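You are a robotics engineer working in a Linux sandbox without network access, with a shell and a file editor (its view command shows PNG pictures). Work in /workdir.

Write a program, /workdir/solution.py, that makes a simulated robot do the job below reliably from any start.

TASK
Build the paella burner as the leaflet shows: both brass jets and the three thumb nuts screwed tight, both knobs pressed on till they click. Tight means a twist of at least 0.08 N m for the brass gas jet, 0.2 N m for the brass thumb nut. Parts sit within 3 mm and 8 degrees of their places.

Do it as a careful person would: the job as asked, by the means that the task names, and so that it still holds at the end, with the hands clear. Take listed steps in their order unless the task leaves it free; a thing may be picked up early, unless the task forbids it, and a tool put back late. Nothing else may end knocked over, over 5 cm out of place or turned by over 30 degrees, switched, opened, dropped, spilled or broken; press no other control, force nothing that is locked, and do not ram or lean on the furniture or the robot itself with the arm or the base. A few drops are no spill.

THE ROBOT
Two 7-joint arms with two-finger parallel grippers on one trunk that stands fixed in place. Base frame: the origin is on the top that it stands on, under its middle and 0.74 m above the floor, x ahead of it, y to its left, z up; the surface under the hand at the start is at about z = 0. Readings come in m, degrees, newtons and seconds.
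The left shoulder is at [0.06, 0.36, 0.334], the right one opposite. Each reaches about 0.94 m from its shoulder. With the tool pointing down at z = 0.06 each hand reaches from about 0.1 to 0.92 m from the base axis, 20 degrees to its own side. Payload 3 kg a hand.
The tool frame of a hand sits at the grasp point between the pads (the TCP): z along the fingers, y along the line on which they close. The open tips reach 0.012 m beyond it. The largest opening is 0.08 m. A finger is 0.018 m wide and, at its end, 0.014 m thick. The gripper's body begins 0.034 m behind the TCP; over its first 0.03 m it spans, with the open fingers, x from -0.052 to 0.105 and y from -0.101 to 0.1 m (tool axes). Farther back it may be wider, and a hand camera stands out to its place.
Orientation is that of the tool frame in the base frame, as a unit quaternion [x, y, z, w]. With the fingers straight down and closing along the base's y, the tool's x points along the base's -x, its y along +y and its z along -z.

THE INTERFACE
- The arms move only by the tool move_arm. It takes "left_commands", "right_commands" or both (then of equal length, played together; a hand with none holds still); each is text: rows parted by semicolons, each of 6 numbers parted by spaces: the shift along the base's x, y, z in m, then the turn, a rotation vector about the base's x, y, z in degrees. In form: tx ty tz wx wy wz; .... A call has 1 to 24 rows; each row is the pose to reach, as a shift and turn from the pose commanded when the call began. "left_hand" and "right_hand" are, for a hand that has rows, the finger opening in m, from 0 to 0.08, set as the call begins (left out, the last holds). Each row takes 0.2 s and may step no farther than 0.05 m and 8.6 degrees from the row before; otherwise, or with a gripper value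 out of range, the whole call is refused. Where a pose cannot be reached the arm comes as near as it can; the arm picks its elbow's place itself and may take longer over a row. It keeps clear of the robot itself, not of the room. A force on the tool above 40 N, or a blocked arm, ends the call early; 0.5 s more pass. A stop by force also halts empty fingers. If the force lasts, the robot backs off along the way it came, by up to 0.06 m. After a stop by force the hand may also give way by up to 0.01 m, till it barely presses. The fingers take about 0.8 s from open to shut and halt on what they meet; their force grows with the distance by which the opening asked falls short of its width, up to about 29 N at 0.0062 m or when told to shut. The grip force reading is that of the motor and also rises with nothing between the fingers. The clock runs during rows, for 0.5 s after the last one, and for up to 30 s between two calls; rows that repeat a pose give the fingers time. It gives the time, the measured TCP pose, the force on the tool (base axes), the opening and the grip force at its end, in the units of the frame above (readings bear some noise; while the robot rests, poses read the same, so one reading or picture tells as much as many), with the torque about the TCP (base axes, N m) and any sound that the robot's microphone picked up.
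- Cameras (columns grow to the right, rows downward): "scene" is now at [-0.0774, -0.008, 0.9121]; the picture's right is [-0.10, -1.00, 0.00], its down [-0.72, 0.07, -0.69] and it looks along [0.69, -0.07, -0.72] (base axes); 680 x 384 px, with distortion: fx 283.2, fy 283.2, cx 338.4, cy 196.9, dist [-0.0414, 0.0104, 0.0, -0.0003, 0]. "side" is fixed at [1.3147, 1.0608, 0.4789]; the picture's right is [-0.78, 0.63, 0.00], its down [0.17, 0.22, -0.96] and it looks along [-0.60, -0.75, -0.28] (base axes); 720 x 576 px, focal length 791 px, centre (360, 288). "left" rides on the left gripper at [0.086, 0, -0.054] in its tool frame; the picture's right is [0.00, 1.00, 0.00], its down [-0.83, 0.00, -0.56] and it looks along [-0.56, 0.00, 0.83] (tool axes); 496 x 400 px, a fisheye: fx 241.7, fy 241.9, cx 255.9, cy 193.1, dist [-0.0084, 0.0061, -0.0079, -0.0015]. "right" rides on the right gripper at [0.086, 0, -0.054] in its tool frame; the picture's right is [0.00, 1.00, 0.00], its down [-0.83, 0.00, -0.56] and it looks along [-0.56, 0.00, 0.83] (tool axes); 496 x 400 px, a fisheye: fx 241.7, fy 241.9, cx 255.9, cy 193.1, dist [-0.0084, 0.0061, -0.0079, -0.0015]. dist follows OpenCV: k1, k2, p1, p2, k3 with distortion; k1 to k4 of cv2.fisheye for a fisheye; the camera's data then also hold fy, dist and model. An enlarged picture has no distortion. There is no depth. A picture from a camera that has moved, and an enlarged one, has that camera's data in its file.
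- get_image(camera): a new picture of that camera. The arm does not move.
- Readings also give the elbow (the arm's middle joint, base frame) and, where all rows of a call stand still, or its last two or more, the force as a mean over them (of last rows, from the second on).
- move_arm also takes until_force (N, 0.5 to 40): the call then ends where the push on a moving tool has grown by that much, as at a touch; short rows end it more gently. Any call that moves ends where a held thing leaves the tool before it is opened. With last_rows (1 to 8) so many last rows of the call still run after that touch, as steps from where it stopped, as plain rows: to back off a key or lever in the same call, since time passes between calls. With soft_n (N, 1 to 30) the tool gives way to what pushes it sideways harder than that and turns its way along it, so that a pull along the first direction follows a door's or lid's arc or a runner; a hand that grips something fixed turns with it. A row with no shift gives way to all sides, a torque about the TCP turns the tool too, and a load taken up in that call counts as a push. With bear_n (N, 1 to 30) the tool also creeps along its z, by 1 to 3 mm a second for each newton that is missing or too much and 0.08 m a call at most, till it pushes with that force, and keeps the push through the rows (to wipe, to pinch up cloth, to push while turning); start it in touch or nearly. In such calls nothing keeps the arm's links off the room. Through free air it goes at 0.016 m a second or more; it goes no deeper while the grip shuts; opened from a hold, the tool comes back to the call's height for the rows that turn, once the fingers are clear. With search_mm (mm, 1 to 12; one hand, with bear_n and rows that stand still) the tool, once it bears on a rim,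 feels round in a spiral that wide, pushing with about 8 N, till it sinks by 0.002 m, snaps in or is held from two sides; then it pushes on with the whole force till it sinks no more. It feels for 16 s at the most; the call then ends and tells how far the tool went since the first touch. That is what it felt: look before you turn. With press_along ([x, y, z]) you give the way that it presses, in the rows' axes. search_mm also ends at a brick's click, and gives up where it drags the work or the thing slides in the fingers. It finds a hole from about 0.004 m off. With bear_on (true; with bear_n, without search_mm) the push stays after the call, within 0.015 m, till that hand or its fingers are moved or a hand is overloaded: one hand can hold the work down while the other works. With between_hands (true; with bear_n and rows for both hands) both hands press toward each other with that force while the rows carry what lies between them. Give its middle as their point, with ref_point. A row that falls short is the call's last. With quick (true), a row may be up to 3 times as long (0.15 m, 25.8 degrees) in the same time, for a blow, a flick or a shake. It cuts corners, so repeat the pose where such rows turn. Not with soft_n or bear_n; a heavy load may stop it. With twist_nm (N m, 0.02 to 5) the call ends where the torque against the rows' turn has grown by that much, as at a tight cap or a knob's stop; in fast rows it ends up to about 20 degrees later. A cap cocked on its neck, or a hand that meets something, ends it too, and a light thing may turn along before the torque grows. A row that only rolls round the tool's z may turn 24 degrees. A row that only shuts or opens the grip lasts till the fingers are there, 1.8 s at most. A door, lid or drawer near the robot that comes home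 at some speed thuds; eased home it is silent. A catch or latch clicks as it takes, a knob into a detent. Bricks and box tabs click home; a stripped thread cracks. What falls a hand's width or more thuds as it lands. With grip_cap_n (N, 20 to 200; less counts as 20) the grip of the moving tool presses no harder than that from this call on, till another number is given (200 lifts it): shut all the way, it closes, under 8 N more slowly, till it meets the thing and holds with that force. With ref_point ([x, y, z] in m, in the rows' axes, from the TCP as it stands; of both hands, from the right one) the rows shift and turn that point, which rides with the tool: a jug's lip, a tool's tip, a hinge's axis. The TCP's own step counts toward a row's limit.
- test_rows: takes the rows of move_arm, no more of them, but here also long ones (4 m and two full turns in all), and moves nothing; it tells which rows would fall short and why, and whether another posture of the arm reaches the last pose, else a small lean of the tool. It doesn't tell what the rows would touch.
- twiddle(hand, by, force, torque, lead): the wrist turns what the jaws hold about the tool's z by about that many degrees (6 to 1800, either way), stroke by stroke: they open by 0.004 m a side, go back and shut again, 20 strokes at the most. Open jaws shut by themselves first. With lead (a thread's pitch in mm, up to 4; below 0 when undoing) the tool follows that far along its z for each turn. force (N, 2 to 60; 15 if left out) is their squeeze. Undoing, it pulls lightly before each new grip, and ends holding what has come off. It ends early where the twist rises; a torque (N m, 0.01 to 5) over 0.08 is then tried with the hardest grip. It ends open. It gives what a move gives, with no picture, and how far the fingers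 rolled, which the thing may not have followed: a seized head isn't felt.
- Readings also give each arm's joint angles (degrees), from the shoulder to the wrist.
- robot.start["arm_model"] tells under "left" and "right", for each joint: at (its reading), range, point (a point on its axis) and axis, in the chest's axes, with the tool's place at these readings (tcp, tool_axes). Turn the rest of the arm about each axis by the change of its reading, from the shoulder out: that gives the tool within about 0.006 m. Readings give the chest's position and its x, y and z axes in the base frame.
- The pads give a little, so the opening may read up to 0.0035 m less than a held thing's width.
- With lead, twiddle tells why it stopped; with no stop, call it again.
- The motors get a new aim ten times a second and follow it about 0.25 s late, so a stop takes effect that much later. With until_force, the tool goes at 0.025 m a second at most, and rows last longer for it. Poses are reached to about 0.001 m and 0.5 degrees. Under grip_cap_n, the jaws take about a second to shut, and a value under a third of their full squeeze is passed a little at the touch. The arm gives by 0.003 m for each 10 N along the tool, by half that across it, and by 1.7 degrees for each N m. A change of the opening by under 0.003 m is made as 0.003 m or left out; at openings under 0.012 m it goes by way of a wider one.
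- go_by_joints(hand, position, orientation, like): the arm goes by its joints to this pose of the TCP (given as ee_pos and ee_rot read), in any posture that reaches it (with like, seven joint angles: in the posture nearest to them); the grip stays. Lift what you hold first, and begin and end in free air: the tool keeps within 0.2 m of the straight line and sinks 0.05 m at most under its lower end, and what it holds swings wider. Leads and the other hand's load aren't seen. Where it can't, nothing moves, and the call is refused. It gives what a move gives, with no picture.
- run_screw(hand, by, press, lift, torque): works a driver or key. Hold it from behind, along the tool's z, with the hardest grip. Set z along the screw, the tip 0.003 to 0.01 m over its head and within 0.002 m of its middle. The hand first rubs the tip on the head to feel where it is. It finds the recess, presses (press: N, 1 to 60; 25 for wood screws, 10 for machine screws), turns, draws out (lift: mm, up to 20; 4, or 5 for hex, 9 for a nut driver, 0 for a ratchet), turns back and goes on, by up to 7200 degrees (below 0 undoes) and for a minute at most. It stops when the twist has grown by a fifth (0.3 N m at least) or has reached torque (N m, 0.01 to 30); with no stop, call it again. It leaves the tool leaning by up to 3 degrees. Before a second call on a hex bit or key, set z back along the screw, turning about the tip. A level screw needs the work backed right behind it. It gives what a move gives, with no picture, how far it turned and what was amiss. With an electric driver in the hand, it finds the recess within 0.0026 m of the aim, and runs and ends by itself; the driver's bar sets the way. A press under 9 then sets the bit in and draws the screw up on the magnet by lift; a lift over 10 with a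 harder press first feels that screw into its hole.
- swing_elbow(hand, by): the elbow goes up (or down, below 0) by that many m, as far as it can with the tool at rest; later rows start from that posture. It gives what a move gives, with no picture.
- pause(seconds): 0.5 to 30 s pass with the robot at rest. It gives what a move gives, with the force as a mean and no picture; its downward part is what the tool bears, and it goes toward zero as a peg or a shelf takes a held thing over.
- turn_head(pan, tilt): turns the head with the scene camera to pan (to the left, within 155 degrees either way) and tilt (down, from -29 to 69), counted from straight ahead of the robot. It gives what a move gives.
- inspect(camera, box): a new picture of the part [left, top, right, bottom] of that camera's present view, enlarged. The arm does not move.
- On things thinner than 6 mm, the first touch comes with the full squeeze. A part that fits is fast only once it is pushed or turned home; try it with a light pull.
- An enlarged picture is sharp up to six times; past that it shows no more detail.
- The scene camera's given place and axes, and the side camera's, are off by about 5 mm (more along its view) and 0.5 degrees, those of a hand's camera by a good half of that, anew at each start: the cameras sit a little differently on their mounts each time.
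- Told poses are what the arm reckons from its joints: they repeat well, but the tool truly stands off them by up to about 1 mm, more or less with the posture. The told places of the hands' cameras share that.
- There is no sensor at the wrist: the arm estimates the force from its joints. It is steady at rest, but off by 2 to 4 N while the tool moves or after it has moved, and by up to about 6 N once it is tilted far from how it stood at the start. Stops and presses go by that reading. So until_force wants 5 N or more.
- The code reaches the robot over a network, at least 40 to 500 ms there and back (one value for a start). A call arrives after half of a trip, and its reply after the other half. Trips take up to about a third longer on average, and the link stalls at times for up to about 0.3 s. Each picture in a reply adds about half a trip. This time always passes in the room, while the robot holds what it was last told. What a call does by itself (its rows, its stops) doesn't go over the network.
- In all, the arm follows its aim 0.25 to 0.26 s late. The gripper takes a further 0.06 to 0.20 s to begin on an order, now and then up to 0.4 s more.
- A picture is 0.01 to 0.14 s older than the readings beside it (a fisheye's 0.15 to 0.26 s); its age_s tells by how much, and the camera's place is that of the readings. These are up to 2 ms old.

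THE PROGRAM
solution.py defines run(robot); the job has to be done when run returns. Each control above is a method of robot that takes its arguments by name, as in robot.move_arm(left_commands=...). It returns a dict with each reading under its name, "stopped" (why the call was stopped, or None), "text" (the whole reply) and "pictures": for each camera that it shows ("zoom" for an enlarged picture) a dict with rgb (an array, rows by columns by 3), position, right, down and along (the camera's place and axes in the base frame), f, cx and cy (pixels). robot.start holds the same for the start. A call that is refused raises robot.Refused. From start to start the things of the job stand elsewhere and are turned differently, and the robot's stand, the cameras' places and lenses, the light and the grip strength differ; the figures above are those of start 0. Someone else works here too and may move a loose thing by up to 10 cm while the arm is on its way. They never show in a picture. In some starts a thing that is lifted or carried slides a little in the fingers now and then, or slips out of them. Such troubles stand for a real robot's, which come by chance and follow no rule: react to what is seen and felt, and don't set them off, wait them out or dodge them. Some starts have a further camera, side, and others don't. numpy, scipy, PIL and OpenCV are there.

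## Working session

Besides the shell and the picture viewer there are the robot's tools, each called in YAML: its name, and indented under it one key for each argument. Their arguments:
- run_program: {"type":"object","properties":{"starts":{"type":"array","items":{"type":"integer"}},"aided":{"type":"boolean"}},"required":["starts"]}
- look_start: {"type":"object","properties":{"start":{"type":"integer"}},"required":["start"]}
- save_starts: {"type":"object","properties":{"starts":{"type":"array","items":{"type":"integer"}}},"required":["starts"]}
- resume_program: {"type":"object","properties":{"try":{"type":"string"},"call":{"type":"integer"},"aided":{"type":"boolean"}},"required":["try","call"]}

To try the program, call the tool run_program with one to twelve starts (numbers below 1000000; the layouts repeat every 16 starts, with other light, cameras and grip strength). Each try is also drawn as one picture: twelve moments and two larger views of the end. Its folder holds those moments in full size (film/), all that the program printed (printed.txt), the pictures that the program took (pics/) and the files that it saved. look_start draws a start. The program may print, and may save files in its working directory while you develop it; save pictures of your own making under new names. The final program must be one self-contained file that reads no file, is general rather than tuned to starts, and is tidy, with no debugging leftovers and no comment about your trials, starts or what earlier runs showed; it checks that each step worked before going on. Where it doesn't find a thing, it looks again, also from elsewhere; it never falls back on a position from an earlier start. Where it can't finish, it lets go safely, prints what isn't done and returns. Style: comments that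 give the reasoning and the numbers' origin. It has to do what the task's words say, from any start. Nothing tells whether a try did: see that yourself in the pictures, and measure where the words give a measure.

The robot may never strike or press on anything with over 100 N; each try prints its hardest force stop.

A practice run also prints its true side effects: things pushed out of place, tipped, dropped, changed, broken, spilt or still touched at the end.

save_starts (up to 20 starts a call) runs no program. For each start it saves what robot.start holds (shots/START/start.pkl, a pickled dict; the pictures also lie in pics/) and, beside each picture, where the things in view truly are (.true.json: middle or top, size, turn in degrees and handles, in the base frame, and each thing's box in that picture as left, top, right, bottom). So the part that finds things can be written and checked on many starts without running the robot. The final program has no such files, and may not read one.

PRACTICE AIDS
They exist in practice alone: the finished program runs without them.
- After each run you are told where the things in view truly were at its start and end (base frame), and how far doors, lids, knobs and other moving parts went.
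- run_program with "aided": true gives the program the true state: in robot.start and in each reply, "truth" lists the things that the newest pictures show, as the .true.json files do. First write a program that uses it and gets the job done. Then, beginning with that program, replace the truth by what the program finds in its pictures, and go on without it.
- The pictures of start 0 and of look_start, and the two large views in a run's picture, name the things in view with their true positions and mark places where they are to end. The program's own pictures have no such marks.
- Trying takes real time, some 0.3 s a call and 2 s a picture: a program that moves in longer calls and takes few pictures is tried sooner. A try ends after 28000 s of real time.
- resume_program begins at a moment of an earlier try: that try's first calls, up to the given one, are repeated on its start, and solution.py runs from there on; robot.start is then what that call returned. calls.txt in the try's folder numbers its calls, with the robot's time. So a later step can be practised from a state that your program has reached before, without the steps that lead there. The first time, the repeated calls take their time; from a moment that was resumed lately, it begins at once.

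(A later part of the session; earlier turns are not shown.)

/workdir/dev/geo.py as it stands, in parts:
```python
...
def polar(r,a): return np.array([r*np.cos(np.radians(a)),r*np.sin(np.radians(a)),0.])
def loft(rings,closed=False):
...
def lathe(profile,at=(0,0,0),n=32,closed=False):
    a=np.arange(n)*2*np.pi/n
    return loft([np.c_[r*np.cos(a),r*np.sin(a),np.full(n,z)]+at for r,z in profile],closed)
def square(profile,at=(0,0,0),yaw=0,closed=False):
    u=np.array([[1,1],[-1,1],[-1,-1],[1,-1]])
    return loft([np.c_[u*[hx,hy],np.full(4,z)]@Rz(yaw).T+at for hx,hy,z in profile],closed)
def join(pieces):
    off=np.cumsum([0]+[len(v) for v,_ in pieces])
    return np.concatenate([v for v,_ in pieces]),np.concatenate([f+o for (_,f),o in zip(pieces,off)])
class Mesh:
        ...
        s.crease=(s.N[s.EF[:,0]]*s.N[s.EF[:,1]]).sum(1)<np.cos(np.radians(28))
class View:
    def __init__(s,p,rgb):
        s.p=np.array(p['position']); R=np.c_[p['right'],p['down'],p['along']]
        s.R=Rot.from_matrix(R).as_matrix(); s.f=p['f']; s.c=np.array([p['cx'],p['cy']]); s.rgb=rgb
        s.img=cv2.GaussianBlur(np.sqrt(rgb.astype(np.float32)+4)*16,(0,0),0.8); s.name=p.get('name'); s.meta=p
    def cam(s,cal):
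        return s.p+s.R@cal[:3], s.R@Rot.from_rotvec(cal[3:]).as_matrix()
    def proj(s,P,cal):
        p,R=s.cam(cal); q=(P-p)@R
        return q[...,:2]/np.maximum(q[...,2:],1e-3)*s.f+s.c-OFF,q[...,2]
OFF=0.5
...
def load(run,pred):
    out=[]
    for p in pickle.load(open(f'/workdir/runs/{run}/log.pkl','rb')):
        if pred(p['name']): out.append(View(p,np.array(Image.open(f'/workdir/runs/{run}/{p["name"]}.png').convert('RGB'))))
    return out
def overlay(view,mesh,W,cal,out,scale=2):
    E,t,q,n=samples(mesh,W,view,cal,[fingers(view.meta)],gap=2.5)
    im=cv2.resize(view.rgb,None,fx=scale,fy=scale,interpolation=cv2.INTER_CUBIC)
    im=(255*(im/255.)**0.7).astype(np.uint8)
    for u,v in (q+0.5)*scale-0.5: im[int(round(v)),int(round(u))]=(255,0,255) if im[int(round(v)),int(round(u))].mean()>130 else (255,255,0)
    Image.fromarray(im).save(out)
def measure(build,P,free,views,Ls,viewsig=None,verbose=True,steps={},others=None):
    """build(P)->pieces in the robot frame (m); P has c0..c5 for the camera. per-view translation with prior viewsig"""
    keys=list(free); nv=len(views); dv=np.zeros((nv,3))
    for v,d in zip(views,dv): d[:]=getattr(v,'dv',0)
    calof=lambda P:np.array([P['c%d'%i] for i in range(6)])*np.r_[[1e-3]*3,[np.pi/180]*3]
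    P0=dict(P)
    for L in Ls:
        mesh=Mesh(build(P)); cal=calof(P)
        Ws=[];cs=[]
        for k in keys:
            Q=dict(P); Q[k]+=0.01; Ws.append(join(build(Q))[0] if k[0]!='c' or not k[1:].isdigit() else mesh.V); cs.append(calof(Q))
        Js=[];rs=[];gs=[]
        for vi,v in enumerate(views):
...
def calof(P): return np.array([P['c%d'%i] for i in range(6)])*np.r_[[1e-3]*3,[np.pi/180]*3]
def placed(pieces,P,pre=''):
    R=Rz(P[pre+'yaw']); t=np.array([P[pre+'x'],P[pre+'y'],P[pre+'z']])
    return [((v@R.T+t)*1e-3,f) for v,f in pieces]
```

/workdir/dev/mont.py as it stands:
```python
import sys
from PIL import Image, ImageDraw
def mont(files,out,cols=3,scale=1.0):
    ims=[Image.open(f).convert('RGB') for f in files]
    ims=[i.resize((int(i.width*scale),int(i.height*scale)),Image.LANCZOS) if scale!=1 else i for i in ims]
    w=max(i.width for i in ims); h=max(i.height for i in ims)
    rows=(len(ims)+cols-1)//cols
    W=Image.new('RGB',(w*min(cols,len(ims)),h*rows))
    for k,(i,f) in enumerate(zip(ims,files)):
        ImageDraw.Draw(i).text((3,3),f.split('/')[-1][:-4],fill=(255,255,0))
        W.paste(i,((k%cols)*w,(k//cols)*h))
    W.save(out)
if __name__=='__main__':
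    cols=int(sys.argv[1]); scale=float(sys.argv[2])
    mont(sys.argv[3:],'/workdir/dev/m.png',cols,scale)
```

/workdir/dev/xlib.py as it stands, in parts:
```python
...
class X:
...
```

View /workdir/dev/m.png

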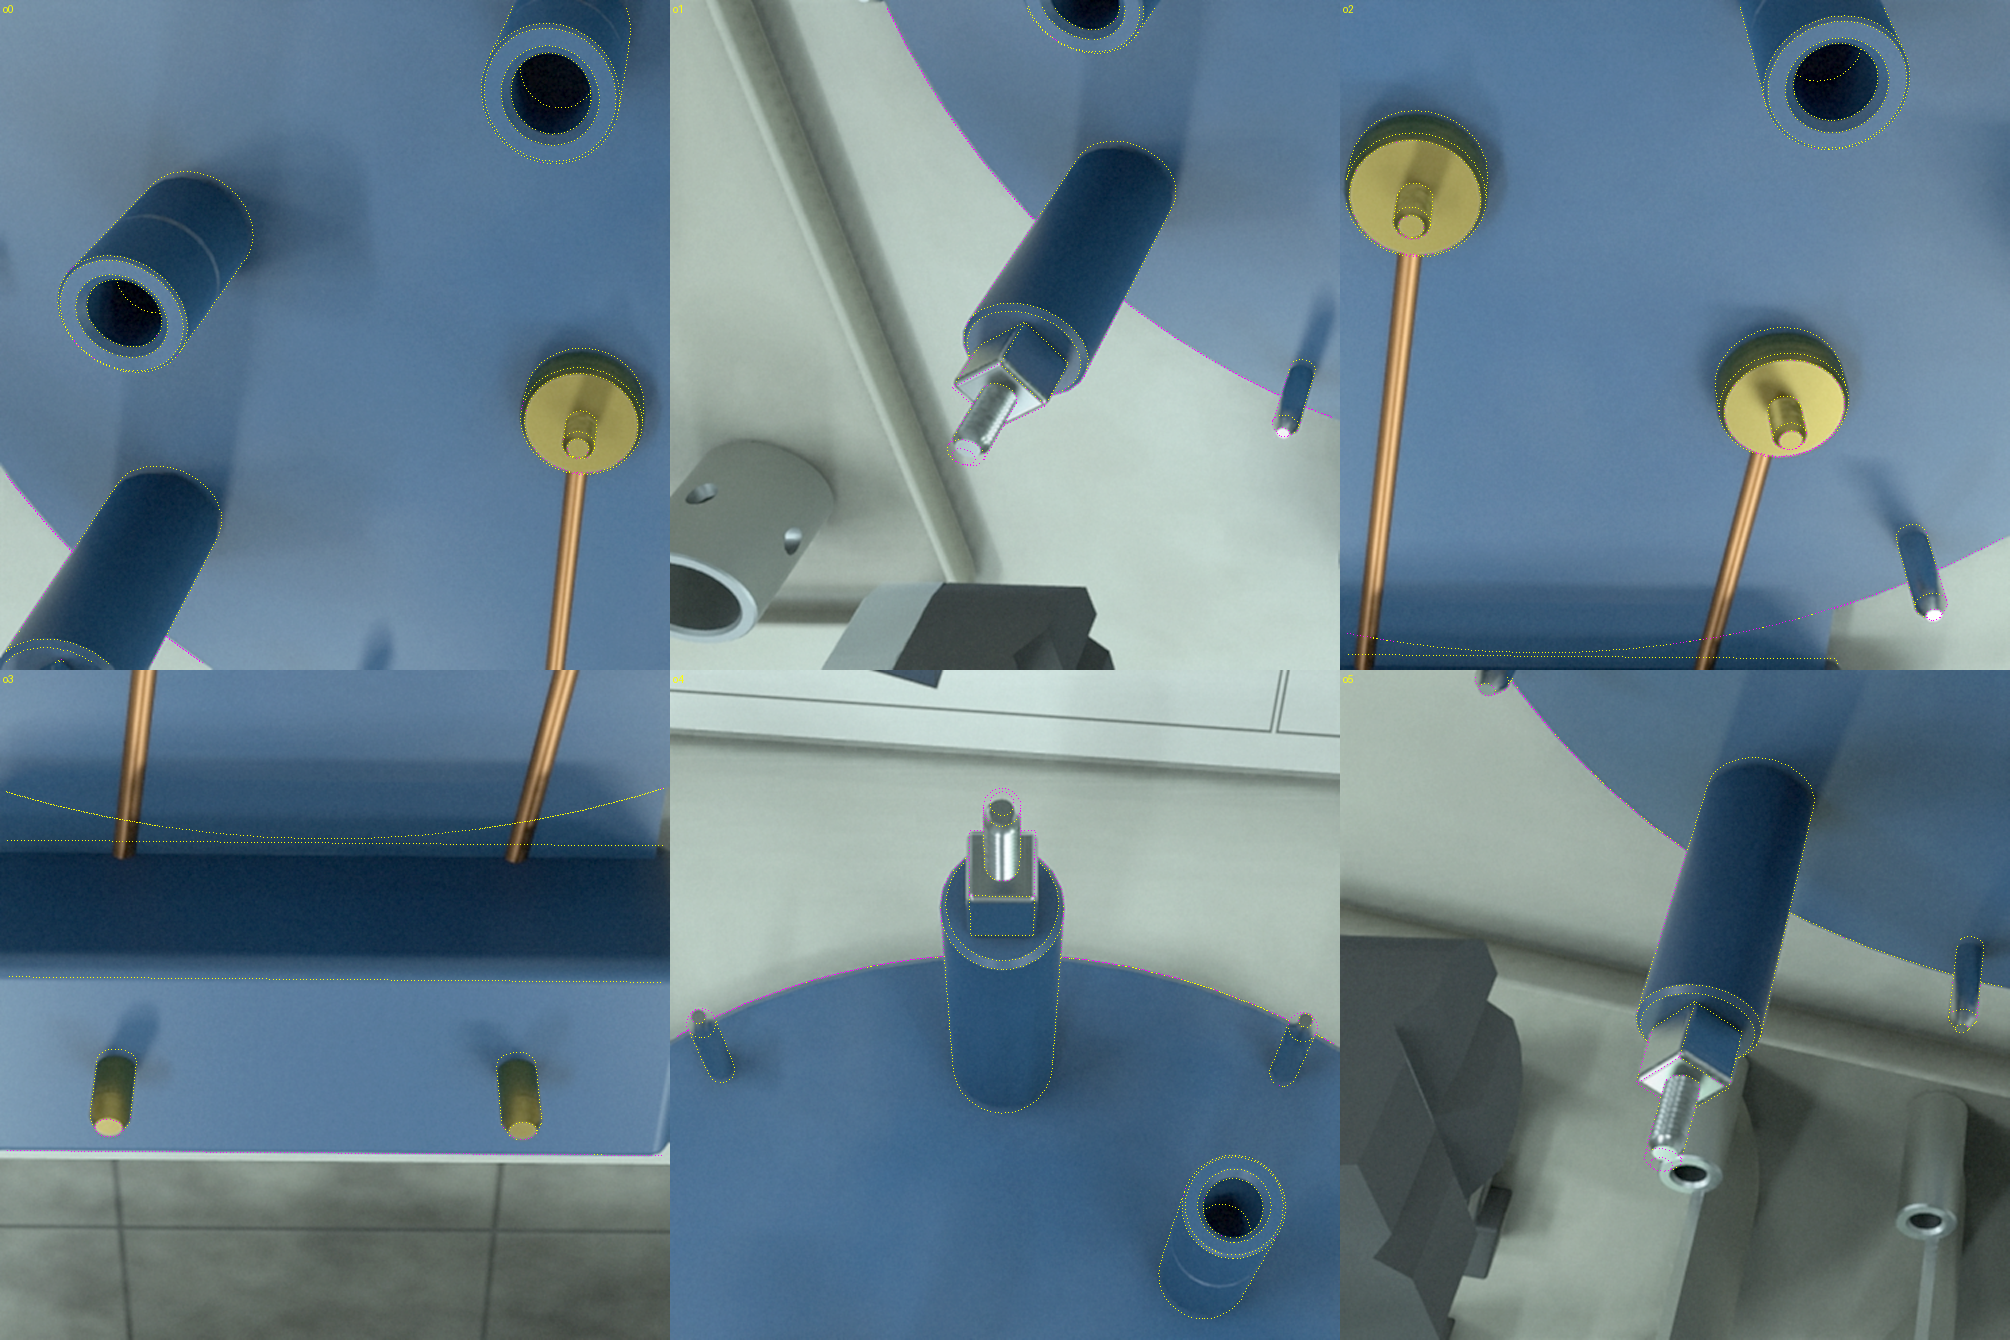

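```bash
cd /workdir/dev && python3 - <<'EOF'
import re
s=open('geo.py').read()
s=s.replace("""s.img=cv2""","""
        if p['cam'] in ('left','right'):
            s.Rt=s.R@MR.T; s.p=np.array(p[p['cam']+'_pos'])+s.Rt@MP
        s.img=cv2""").replace("s.rgb=rgb\n        \n","s.rgb=rgb\n")
s=s.replace("class View:","a_=np.radians(34.24); MR=np.array([[0,1,0],[-np.cos(a_),0,-np.sin(a_)],[-np.sin(a_),0,np.cos(a_)]]).T; MP=np.array([0.0861,0,-0.0548])\nclass View:")
s=s.replace("Rot.from_rotvec(cal[3:])","Rot.from_rotvec(cal[3:6])").replace("*s.f+s.c-OFF","*s.f*(1+cal[6])+s.c-OFF-cal[7]")
s=s.replace("np.array([P['c%d'%i] for i in range(6)])*np.r_[[1e-3]*3,[np.pi/180]*3]","np.array([P.get('c%d'%i,0) for i in range(8)])*np.r_[[1e-3]*3,[np.pi/180]*3,0.01,1]")
open('geo.py','w').write(s)
EOF
cat > t1.py <<'EOF'
from mbase import *
import pickle
P=pickle.load(open('Pb2.pkl','rb'))
P.update(R=146,r1=40,r2=88,rp=122,rg=135,a1=30,a2=30,ag=33,c6=0,c7=0,y=-74.6,bd=0.8)
for k in 'zd bossz stz soz poz sqz scz piz bz spz'.split(): P[k]+=0.8
P['z']-=0.8;P['zd']=6
P['scc']=2.5;P['scz']=89
views=load('006_start1',lambda n:n[0]=='b' and not n.endswith('_w'))
P=measure(base,P,{k:3 for k in 'x y z yaw c0 c1 c2 c3 c4 c5'.split()},views,[8,6,5,4],viewsig=0.3)
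P=measure(base,P,{k:2 for k in P if k not in 'bz0 r1 r2 rp rg a1 a2 ag zd c6 c7'.split()},views,[5,4,3,3,2,2],viewsig=0.3)
for v in views[::7]: print(v.name,np.mean([u.dv for u in views if u.name[:2]==v.name[:2]],0).round(2))
P=measure(base,P,{k:2 for k in P if k not in 'bz0 r1 r2 rp rg a1 a2 ag zd'.split()},views,[3,2,2,2],viewsig=0.3)
for v in views[::7]: print(v.name,np.mean([u.dv for u in views if u.name[:2]==v.name[:2]],0).round(2))
pickle.dump(P,open('Pb3.pkl','wb'))
EOF
time python3 t1.py
```

```text
L 8 n 31169 med 0.787
L 6 n 30811 med 0.594
L 5 n 30605 med 0.535
L 4 n 30086 med 0.5
x=498.787(0.05) y=-74.745(0.05) z=2.870(0.20) yaw=-0.190(0.06) c0=0.563(0.14) c1=1.053(0.12) c2=0.877(0.18) c3=0.150(0.01) c4=0.369(0.03) c5=-0.171(0.06)
L 5 n 30624 med 0.384
L 4 n 30096 med 0.361
L 3 n 29455 med 0.337
L 3 n 29491 med 0.336
L 2 n 28753 med 0.317
L 2 n 28751 med 0.319
x=498.845(0.05) y=-74.778(0.05) z=2.821(0.21) yaw=-0.101(0.06) R=145.873(0.05) bd=-0.000(0.04) bossr=11.486(0.04) bossz=14.902(0.10) bossb=0.844(0.04) str=2.915(0.04) stz=23.910(0.17) stc=1.097(0.21) sttr=2.004(0.05) sor=9.829(0.01) soz=44.855(0.09) sob=0.522(0.02) soi=6.955(0.02) soh=5.689(0.02) soc=1.182(0.05) por=10.913(0.02) poz=62.954(0.10) pob=1.005(0.03) sq=5.472(0.03) sqz=74.344(0.11) scr=3.008(0.03) scz=86.939(0.13) scc=1.618(0.17) sctr=2.010(0.05) pir=2.968(0.03) piz=27.848(0.16) pic=2.782(0.29) pitr=1.406(0.06) bx=23.354(0.05) by=64.447(0.09) bz=32.433(0.13) ba=175.911(0.11) spr=3.448(0.05) spz=46.239(0.22) spc=2.182(0.45) sptr=2.350(0.06) spa=173.936(0.12) spb=34.987(0.06) c0=0.541(0.14) c1=0.811(0.13) c2=1.072(0.19) c3=0.106(0.02) c4=0.377(0.03) c5=-0.259(0.06)
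b0_0 [-0.04  0.04 -0.13]
b1_0 [ 0.04 -0.05  0.02]
b2_0 [-0.07  0.05 -0.02]
b3_0 [0.01 0.01 0.12]
b4_0 [-0.01  0.02  0.1 ]
b5_0 [ 0.01  0.06 -0.09]
b6_0 [-0.03 -0.09  0.02]
b7_0 [ 0.1  -0.03 -0.01]
L 3 n 28483 med 0.343
L 2 n 27556 med 0.325
L 2 n 27566 med 0.322
L 2 n 27528 med 0.323
x=498.839(0.05) y=-74.793(0.05) z=2.921(0.21) yaw=-0.081(0.07) R=145.811(0.10) bd=-0.031(0.09) bossr=11.487(0.04) bossz=14.816(0.10) bossb=0.843(0.04) str=2.913(0.03) stz=23.804(0.17) stc=1.093(0.22) sttr=2.002(0.05) sor=9.827(0.01) soz=44.770(0.09) sob=0.520(0.02) soi=6.954(0.02) soh=5.689(0.02) soc=1.182(0.05) por=10.914(0.02) poz=62.809(0.10) pob=1.002(0.03) sq=5.486(0.03) sqz=74.232(0.12) scr=3.003(0.03) scz=86.776(0.13) scc=1.551(0.16) sctr=2.003(0.05) pir=2.969(0.03) piz=27.742(0.16) pic=2.660(0.27) pitr=1.407(0.06) bx=23.342(0.05) by=64.466(0.09) bz=32.423(0.13) ba=175.890(0.12) spr=3.446(0.05) spz=46.227(0.24) spc=2.166(0.45) sptr=2.344(0.06) spa=173.894(0.14) spb=34.979(0.06) c0=0.486(0.16) c1=0.795(0.14) c2=1.171(0.29) c3=0.106(0.03) c4=0.386(0.04) c5=-0.279(0.06) c6=-0.041(0.10) c7=0.056(0.44)
b0_0 [-0.04  0.04 -0.12]
b1_0 [ 0.04 -0.06  0.01]
b2_0 [-0.07  0.04 -0.03]
b3_0 [0.01 0.02 0.13]
b4_0 [-0.01  0.01  0.1 ]
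b5_0 [ 0.02  0.07 -0.11]
b6_0 [-0.04 -0.08  0.02]
b7_0 [ 0.1  -0.03 -0.01]
real	0m13.427s
user	0m17.099s
sys	0m0.535s
```

```bash
cd /workdir/dev && cat > mparts.py <<'EOF'
from geo import *
def G(P): return type('o',(),P)
def jet(P):
    g=G(P); return placed([lathe([(g.r,0),(g.r,g.h1),(g.rt,g.h)])],P)
def collar(P):
    g=G(P); return placed([lathe([(g.ri,0),(g.r-g.b,0),(g.r,g.b),(g.r,g.h-g.b),(g.r-g.b,g.h),(g.ri+g.c,g.h),(g.ri,g.h-g.c)],n=48,closed=True)],P)
def nut(P):
    g=G(P); return placed([lathe([(g.rf,0),(g.rf,g.hf),(g.r,g.hf+0.01),(g.r,g.h-g.b),(g.r-g.b2,g.h),(g.ri+g.c,g.h),(g.ri,g.h-g.c),(g.ri,2)])],P)
def knob(P):
    g=G(P); return placed([lathe([(g.r0,0),(g.r,g.h-g.b),(g.r-g.b2,g.h)])],P)
def rest(P):
    g=G(P)
    return placed([square([(g.i,g.i,0),(g.o,g.o,0),(g.o,g.o,g.h),(g.i,g.i,g.h)],closed=True),
      square([((g.x1-g.o)/2,g.w,0),((g.x1-g.o)/2,g.w,g.ha)],((g.x1+g.o)/2,0,0)),
      square([((g.x2-g.x1)/2,g.w2,0),((g.x2-g.x1)/2,g.w2,g.ht)],((g.x2+g.x1)/2,0,0))],P)
def guard(P):
    g=G(P); a=np.linspace(-g.ae,g.ae,24)
    out=np.array([polar(g.ro,t) for t in a]+[polar(g.ri,t) for t in a[::-1]])-[135,0,0]
    V,F=loft([out+[0,0,g.z0],out+[0,0,g.h]]); n=48
    k=np.arange(23); cap=np.r_[np.c_[k,k+1,n-2-k],np.c_[k,n-2-k,n-1-k]]
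    ps=[(V[:-2],np.r_[F[:-2*n],cap[:,::-1],cap+n])]
    for s in (-1,1): ps.append(lathe([(g.ti,0),(g.tr,0),(g.tr,g.th-g.b),(g.tr-g.b,g.th),(g.ti+g.c,g.th),(g.ti,g.th-g.c)],polar(g.rg,s*g.ag)-[135,0,0],closed=True))
    return placed(ps,P)
def ring(P,nd):
    g=G(P); t=np.arange(24)*2*np.pi/24
    ps=[lathe(np.c_[g.R+g.r*np.cos(t),g.zc+g.r*np.sin(t)],n=96,closed=True)]
    ps.append(lathe([(g.sr,0),(g.sr,g.hb0)],polar(g.R0,0)))
    ps.append(lathe([(g.br,g.hb0),(g.br,g.hb1-g.bb),(g.br-g.bb,g.hb1)],polar(g.R0,0)))
    for a in (120,240):
        ps.append(lathe([(g.pr,g.pz),(g.pr,g.hp0)],polar(g.R0,a),n=24))
        ps.append(lathe([(g.fr,g.hp0),(g.fr,g.hp1)],polar(g.R0,a),n=24))
    for i in range(nd):
        ps.append(lathe([(g.dr,g.dz-0.5),(g.dr,g.dz)],polar(g.dR,g.da+i*360/nd),n=8))
    return placed(ps,P)
EOF
cat > t2.py <<'EOF'
from mparts import *
import pickle
Pb=pickle.load(open('Pb3.pkl','rb')); C=dict(c0=0.541,c1=0.811,c2=1.072,c3=0.106,c4=0.377,c5=-0.259)
def ov(f,P,vs,k0):
    m=Mesh(f(P))
    for i,v in enumerate(vs): overlay(v,m,m.V+getattr(v,'dv',np.zeros(3))*1e-3,calof(P),f'o{k0+i}.png',scale=1)
views=load('006_start1',lambda n:n in('jet0','jet2','jet3'))
P=dict(x=657.8,y=-420,z=4.8,yaw=0,r=7.3,h1=14,rt=3,h=20,**C)
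P=measure(jet,P,dict(x=2,y=2,z=1),views,[30,20,12,8],viewsig=.2,verbose=False)
P=measure(jet,P,{k:2 for k in 'x y z r h1 rt h'.split()},views,[12,8,6,4,4],viewsig=.2,verbose=False); ov(jet,P,views[::2],0)
views=load('006_start1',lambda n:n in('jet0','jet1','jet3','col2','ring0_w','ring4_w','ring1_w','ring3_w'))
P=dict(x=627.8,y=-409,z=4.8,yaw=0,r=16.5,ri=12.3,b=.7,c=1.3,h=37,**C)
P=measure(collar,P,dict(x=2,y=2,z=1),views,[30,20,12,8],viewsig=.2,verbose=False)
P=measure(collar,P,{k:2 for k in 'x y z r ri b c h'.split()},views,[12,8,6,4,4],viewsig=.2,verbose=False); ov(collar,P,views[1:3],2)
views=load('006_start1',lambda n:n.startswith('ring'))
v=[v for v in views if v.name=='ring4_w'][0]
g=cv2.cvtColor(v.rgb,cv2.COLOR_RGB2GRAY).astype(float); d=cv2.GaussianBlur(g,(0,0),1.2)-cv2.GaussianBlur(g,(0,0),3)
pk=np.argwhere((d==cv2.dilate(d,np.ones((7,7))))&(d>8)&(cv2.GaussianBlur(g,(0,0),4)<80))[:,::-1]
p,R=v.cam(calof(C)); ray=np.c_[(pk+.5-v.c)/v.f,np.ones(len(pk))]@R.T; X=p+ray*((0.0348-p[2])/ray[:,2:])
for c,rr in (((.5035,-.3845),.040),((.5035,-.3845),.088)):
    q=(X[:,:2]-c); r=np.hypot(*q.T); k=abs(r-rr)<.008; q=X[k,:2]
    s=np.linalg.lstsq(np.c_[2*q,np.ones(len(q))],(q**2).sum(1),rcond=None)[0]; print(k.sum(),s[:2],np.sqrt(s[2]+s[:2]@s[:2]),np.sort(np.degrees(np.arctan2(*(q-s[:2]).T[::-1]))).round(1))
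EOF
python3 t2.py; python3 mont.py 4 1 o[0-3].png
```

```text
x=657.667(0.13) y=-420.324(0.13) z=4.754(0.20)
x=657.601(0.13) y=-420.317(0.14) z=4.714(0.25) r=7.512(0.03) h1=13.668(0.19) rt=2.951(0.03) h=20.001(0.11)
x=627.336(0.09) y=-409.299(0.09) z=4.846(0.13)
x=627.281(0.10) y=-409.314(0.09) z=4.720(0.26) r=16.525(0.03) ri=12.441(0.03) b=0.510(0.02) c=1.020(0.02) h=37.061(0.28)
52 [ 0.50550491 -0.38434503] 0.040467520402815135 [-170.8 -159.  -157.8 -151.1 -146.2 -145.6 -140.8 -134.  -127.  -116.4
 -103.2  -90.4  -78.1  -52.   -32.7  -21.9  -19.2  -14.8  -14.4  -10.7
   -5.6   -1.7   -0.3    7.8   15.8   21.5   33.    35.2   42.3   48.9
   52.5   58.2   61.9   69.9   77.4   80.6   87.7   88.6   91.2   96.2
  101.4  109.3  114.3  119.9  127.1  132.3  139.8  141.   151.8  164.4
  167.7  176.6]
107 [ 0.50570982 -0.38581119] 0.08667598351120258 [-177.2 -171.5 -165.5 -160.  -159.1 -157.7 -155.5 -154.1 -152.5 -148.4
 -145.7 -143.1 -142.5 -137.4 -136.7 -134.7 -132.1 -130.7 -127.8 -127.5
 -125.1 -121.9 -119.2 -115.8 -110.  -104.1  -98.2  -69.1  -63.   -50.8
  -44.6  -25.9  -20.3  -14.   -12.3   -9.1   -8.9   -7.4   -5.    -2.
    0.9    7.1   13.1   19.2   22.1   25.1   28.4   31.1   33.5   37.2
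   40.1   43.    45.3   49.1   51.8   52.    54.9   58.1   58.3   61.1
   63.1   64.1   66.8   69.    72.6   72.7   76.1   78.7   80.5   84.5
   88.2   90.5   95.2   96.2   96.8   99.5  102.3  103.2  104.9  106.2
  107.7  109.7  111.4  113.8  116.7  119.5  119.7  122.3  125.4  127.
  130.9  132.4  136.9  142.6  148.4  154.1  156.8  159.8  161.4  163.5
  164.9  165.7  168.7  170.7  171.4  174.7  176.9]
```

View /workdir/dev/m.png

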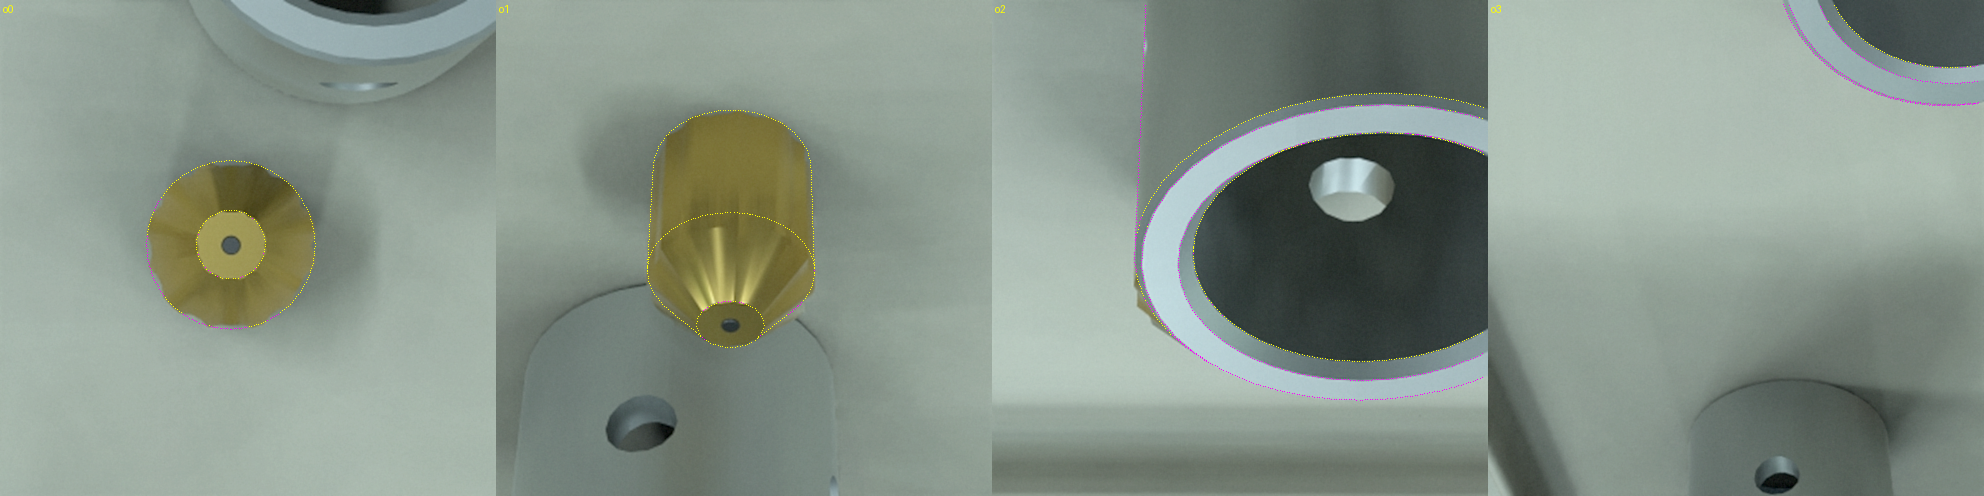

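```bash
cd /workdir/dev && cat > t3.py <<'EOF'
from mparts import *
import pickle
C=dict(c0=0.541,c1=0.811,c2=1.072,c3=0.106,c4=0.377,c5=-0.259)
def ov(f,P,vs,k0):
    m=Mesh(f(P))
    for i,v in enumerate(vs): overlay(v,m,m.V+getattr(v,'dv',np.zeros(3))*1e-3,calof(P),f'o{k0+i}.png',scale=1)
views=load('006_start1',lambda n:n.startswith('ring')); vs={v.name:v for v in views}
mk=lambda R,yaw,da:dict(x=504.5,y=-385.3,z=4.75,yaw=yaw,R=R,R0=R,r=9,zc=21,sr=11.5,hb0=10,br=14,hb1=22,bb=1,pr=4.8,pz=0,hp0=10,fr=8,hp1=15,dr=1.2,dz=30.1,dR=R,da=da,**C)
Ps,Pl=mk(40,-30,0),mk(88,30,0)
res=[]
for P,nd,O,no in ((Ps,28,Pl,61),(Pl,61,Ps,28)):
    oth=[join(ring(O,0))]
    P=measure(lambda P:ring(P,0),P,dict(x=2,y=2,z=1,yaw=2,R=1,r=1,zc=1),[v for v in views if v.name[-1] in 'ws'],[10,8,6,4,4],viewsig=.2,verbose=False,others=oth)
    P=measure(lambda P:ring(P,0),P,{k:2 for k in 'x y z yaw R r zc sr hb0 br hb1 bb pr hp0 fr'.split()},views,[10,8,6,4,4,3],viewsig=.2,verbose=False,others=oth)
    v=vs['ring4_w']; best=[]
    g=cv2.GaussianBlur(v.rgb.mean(2),(0,0),1)
    for n in (nd-1,nd,nd+1):
        for da in np.arange(0,360/n,0.2):
            X=placed([(np.array([polar(P['R'],da+i*360/n)+[0,0,30] for i in range(n)]),0)],P)[0][0]
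            uv=v.proj(X,calof(P))[0]; best.append((map_coordinates(g,uv.T[::-1],order=1).mean(),n,da))
    print(max(best)); _,n,P['da']=max(best)
    P=measure(lambda P:ring(P,n),P,{k:2 for k in 'x y z yaw R r zc sr hb0 br hb1 bb pr hp0 fr dr dz dR da'.split()},views,[4,4,3,3,2],viewsig=.2,verbose=False,others=oth)
    ov(lambda P:ring(P,n),P,[vs[k] for k in (['ring4_s','ring0_s','ring2_s','ring3_s'] if nd==28 else ['ring0_0','ring3_1','ring2_0','ring1_w'])],0 if nd==28 else 4)
EOF
python3 t3.py; python3 mont.py 4 1 o[0-7].png; cp m.png m1.png
cat > t4.py <<'EOF'
from mparts import *
import pickle
def ov(f,P,vs,k0):
    m=Mesh(f(P))
    for i,v in enumerate(vs): overlay(v,m,m.V+getattr(v,'dv',np.zeros(3))*1e-3,calof(P),f'o{k0+i}.png',scale=1)
CK='c0 c1 c2 c3 c4 c5'.split()
views=load('006_start1',lambda n:n[:4] in('rest','knob','guar') or n[:3]=='nut'); vs={v.name:v for v in views}
D=dict(rest=dict(x=599,y=329,z=4,yaw=-90,o=12,i=6.2,h=12,x1=40,x2=70,w=5,w2=6,ha=8,ht=36),
 knob=dict(x=659,y=329,z=4,yaw=0,r0=15.7,r=15.7,h=21,b=2,b2=2),
 nut=dict(x=545,y=329,z=4,yaw=0,rf=7,hf=4,r=11.7,h=15,b=1.2,b2=1.5,ri=3.3,c=.8),
 guard=dict(x=526+1.5,y=199,z=4,yaw=180,ae=30.5,ro=136.5,ri=133.5,z0=0,h=70,ti=3.7,tr=6.8,th=28,b=.5,c=.8,rg=135,ag=33))
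F=dict(rest=rest,knob=knob,nut=nut,guard=guard)
P={f'{n}_{k}':v for n,d in D.items() for k,v in d.items()}; P.update({k:0 for k in CK})
def allp(P):
    out=[]
    for n in D: out+=F[n]({k[len(n)+1:]:v for k,v in P.items() if k.startswith(n+'_')})
    return out
pose={f'{n}_{k}':1.5 for n in D for k in ('x','y','z')}; pose.update(rest_yaw=1,guard_yaw=1); pose.update({k:(2 if k<'c3' else .4) for k in CK})
P=measure(allp,P,pose,views,[30,24,16,12,8,6],viewsig=.2,verbose=False)
fr={k:2 for k in P if k not in ('knob_yaw','nut_yaw','guard_z0','guard_rg','guard_ag','nut_rf','nut_hf')}
P=measure(allp,P,fr,views,[14,12,10,8,6,5,4,3,3],viewsig=.2,verbose=False)
pickle.dump(P,open('Pl.pkl','wb'))
ov(allp,P,[vs[k] for k in 'rest1 rest3 knob4 nut3 guard0_a guard4_w guard4_a guard3_b'.split()],0)
EOF
python3 t4.py; python3 mont.py 4 1 o[0-7].png
```

```text
x=503.524(0.08) y=-385.190(0.08) z=5.816(0.13) yaw=-30.148(0.13) R=39.901(0.03) r=8.806(0.02) zc=19.824(0.09)
x=503.505(0.06) y=-385.141(0.06) z=5.584(0.20) yaw=-30.153(0.09) R=39.928(0.03) r=8.855(0.02) zc=20.006(0.19) sr=11.711(0.15) hb0=12.028(0.22) br=14.970(0.05) hb1=23.989(0.19) bb=-0.002(0.05) pr=4.377(0.13) hp0=10.436(0.30) fr=8.262(0.20)
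(np.float64(126.50382896242036), 28, np.float64(0.0))
x=503.484(0.06) y=-385.083(0.06) z=5.540(0.23) yaw=-30.120(0.10) R=39.921(0.03) r=8.845(0.02) zc=20.044(0.22) sr=11.703(0.18) hb0=12.112(0.25) br=15.005(0.06) hb1=24.036(0.23) bb=0.007(0.06) pr=4.322(0.16) hp0=10.843(0.33) fr=8.734(0.20) dr=1.116(0.04) dz=30.433(0.22) dR=39.677(0.05) da=0.059(0.12)
x=503.389(0.07) y=-385.190(0.08) z=5.830(0.17) yaw=29.982(0.10) R=87.851(0.04) r=8.757(0.02) zc=19.780(0.15)
x=503.450(0.05) y=-385.153(0.05) z=5.243(0.12) yaw=29.892(0.03) R=87.911(0.02) r=8.852(0.01) zc=20.265(0.10) sr=11.563(0.09) hb0=12.142(0.14) br=14.933(0.03) hb1=24.180(0.11) bb=-0.006(0.04) pr=4.713(0.08) hp0=10.998(0.15) fr=8.388(0.12)
(np.float64(122.14965111567447), 61, np.float64(0.0))
x=503.455(0.05) y=-385.153(0.05) z=5.199(0.12) yaw=29.913(0.03) R=87.903(0.03) r=8.841(0.01) zc=20.316(0.11) sr=11.571(0.11) hb0=12.206(0.16) br=14.941(0.04) hb1=24.201(0.12) bb=0.001(0.04) pr=4.719(0.09) hp0=11.183(0.16) fr=8.607(0.12) dr=1.108(0.01) dz=29.387(0.11) dR=87.944(0.03) da=0.001(0.03)
rest_x=599.314(0.08) rest_y=329.096(0.06) rest_z=3.718(0.15) knob_x=659.604(0.09) knob_y=329.088(0.09) knob_z=3.034(0.16) nut_x=545.253(0.08) nut_y=329.287(0.07) nut_z=4.362(0.15) guard_x=526.798(0.06) guard_y=199.439(0.06) guard_z=4.122(0.14) rest_yaw=-90.043(0.06) guard_yaw=179.836(0.04) c0=-1.091(0.12) c1=1.508(0.12) c2=1.399(0.14) c3=0.151(0.02) c4=-0.028(0.03) c5=-0.027(0.03)
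rest_x=599.090(0.08) rest_y=329.197(0.07) rest_z=3.588(0.16) rest_yaw=-90.301(0.06) rest_o=11.679(0.03) rest_i=6.384(0.04) rest_h=11.741(0.08) rest_x1=40.412(0.09) rest_x2=69.723(0.09) rest_w=5.497(0.04) rest_w2=5.524(0.03) rest_ha=11.832(0.08) rest_ht=35.834(0.08) knob_x=658.885(0.09) knob_y=328.937(0.09) knob_z=3.593(0.17) knob_r0=16.046(0.04) knob_r=14.991(0.03) knob_h=20.899(0.09) knob_b=2.061(0.08) knob_b2=1.973(0.04) nut_x=544.951(0.09) nut_y=329.290(0.07) nut_z=2.323(0.17) nut_r=11.541(0.02) nut_h=16.248(0.09) nut_b=0.017(0.05) nut_b2=1.500(2.00) nut_ri=3.325(0.02) nut_c=0.833(0.03) guard_x=526.542(0.06) guard_y=199.317(0.06) guard_z=3.677(0.16) guard_yaw=179.817(0.04) guard_ae=30.611(0.01) guard_ro=136.542(0.03) guard_ri=133.428(0.03) guard_h=69.899(0.10) guard_ti=3.655(0.03) guard_tr=7.159(0.02) guard_th=29.183(0.09) guard_b=-0.028(0.03) guard_c=0.062(0.04) c0=-1.872(0.11) c1=1.036(0.13) c2=2.350(0.18) c3=0.104(0.02) c4=0.136(0.03) c5=0.005(0.03)
```

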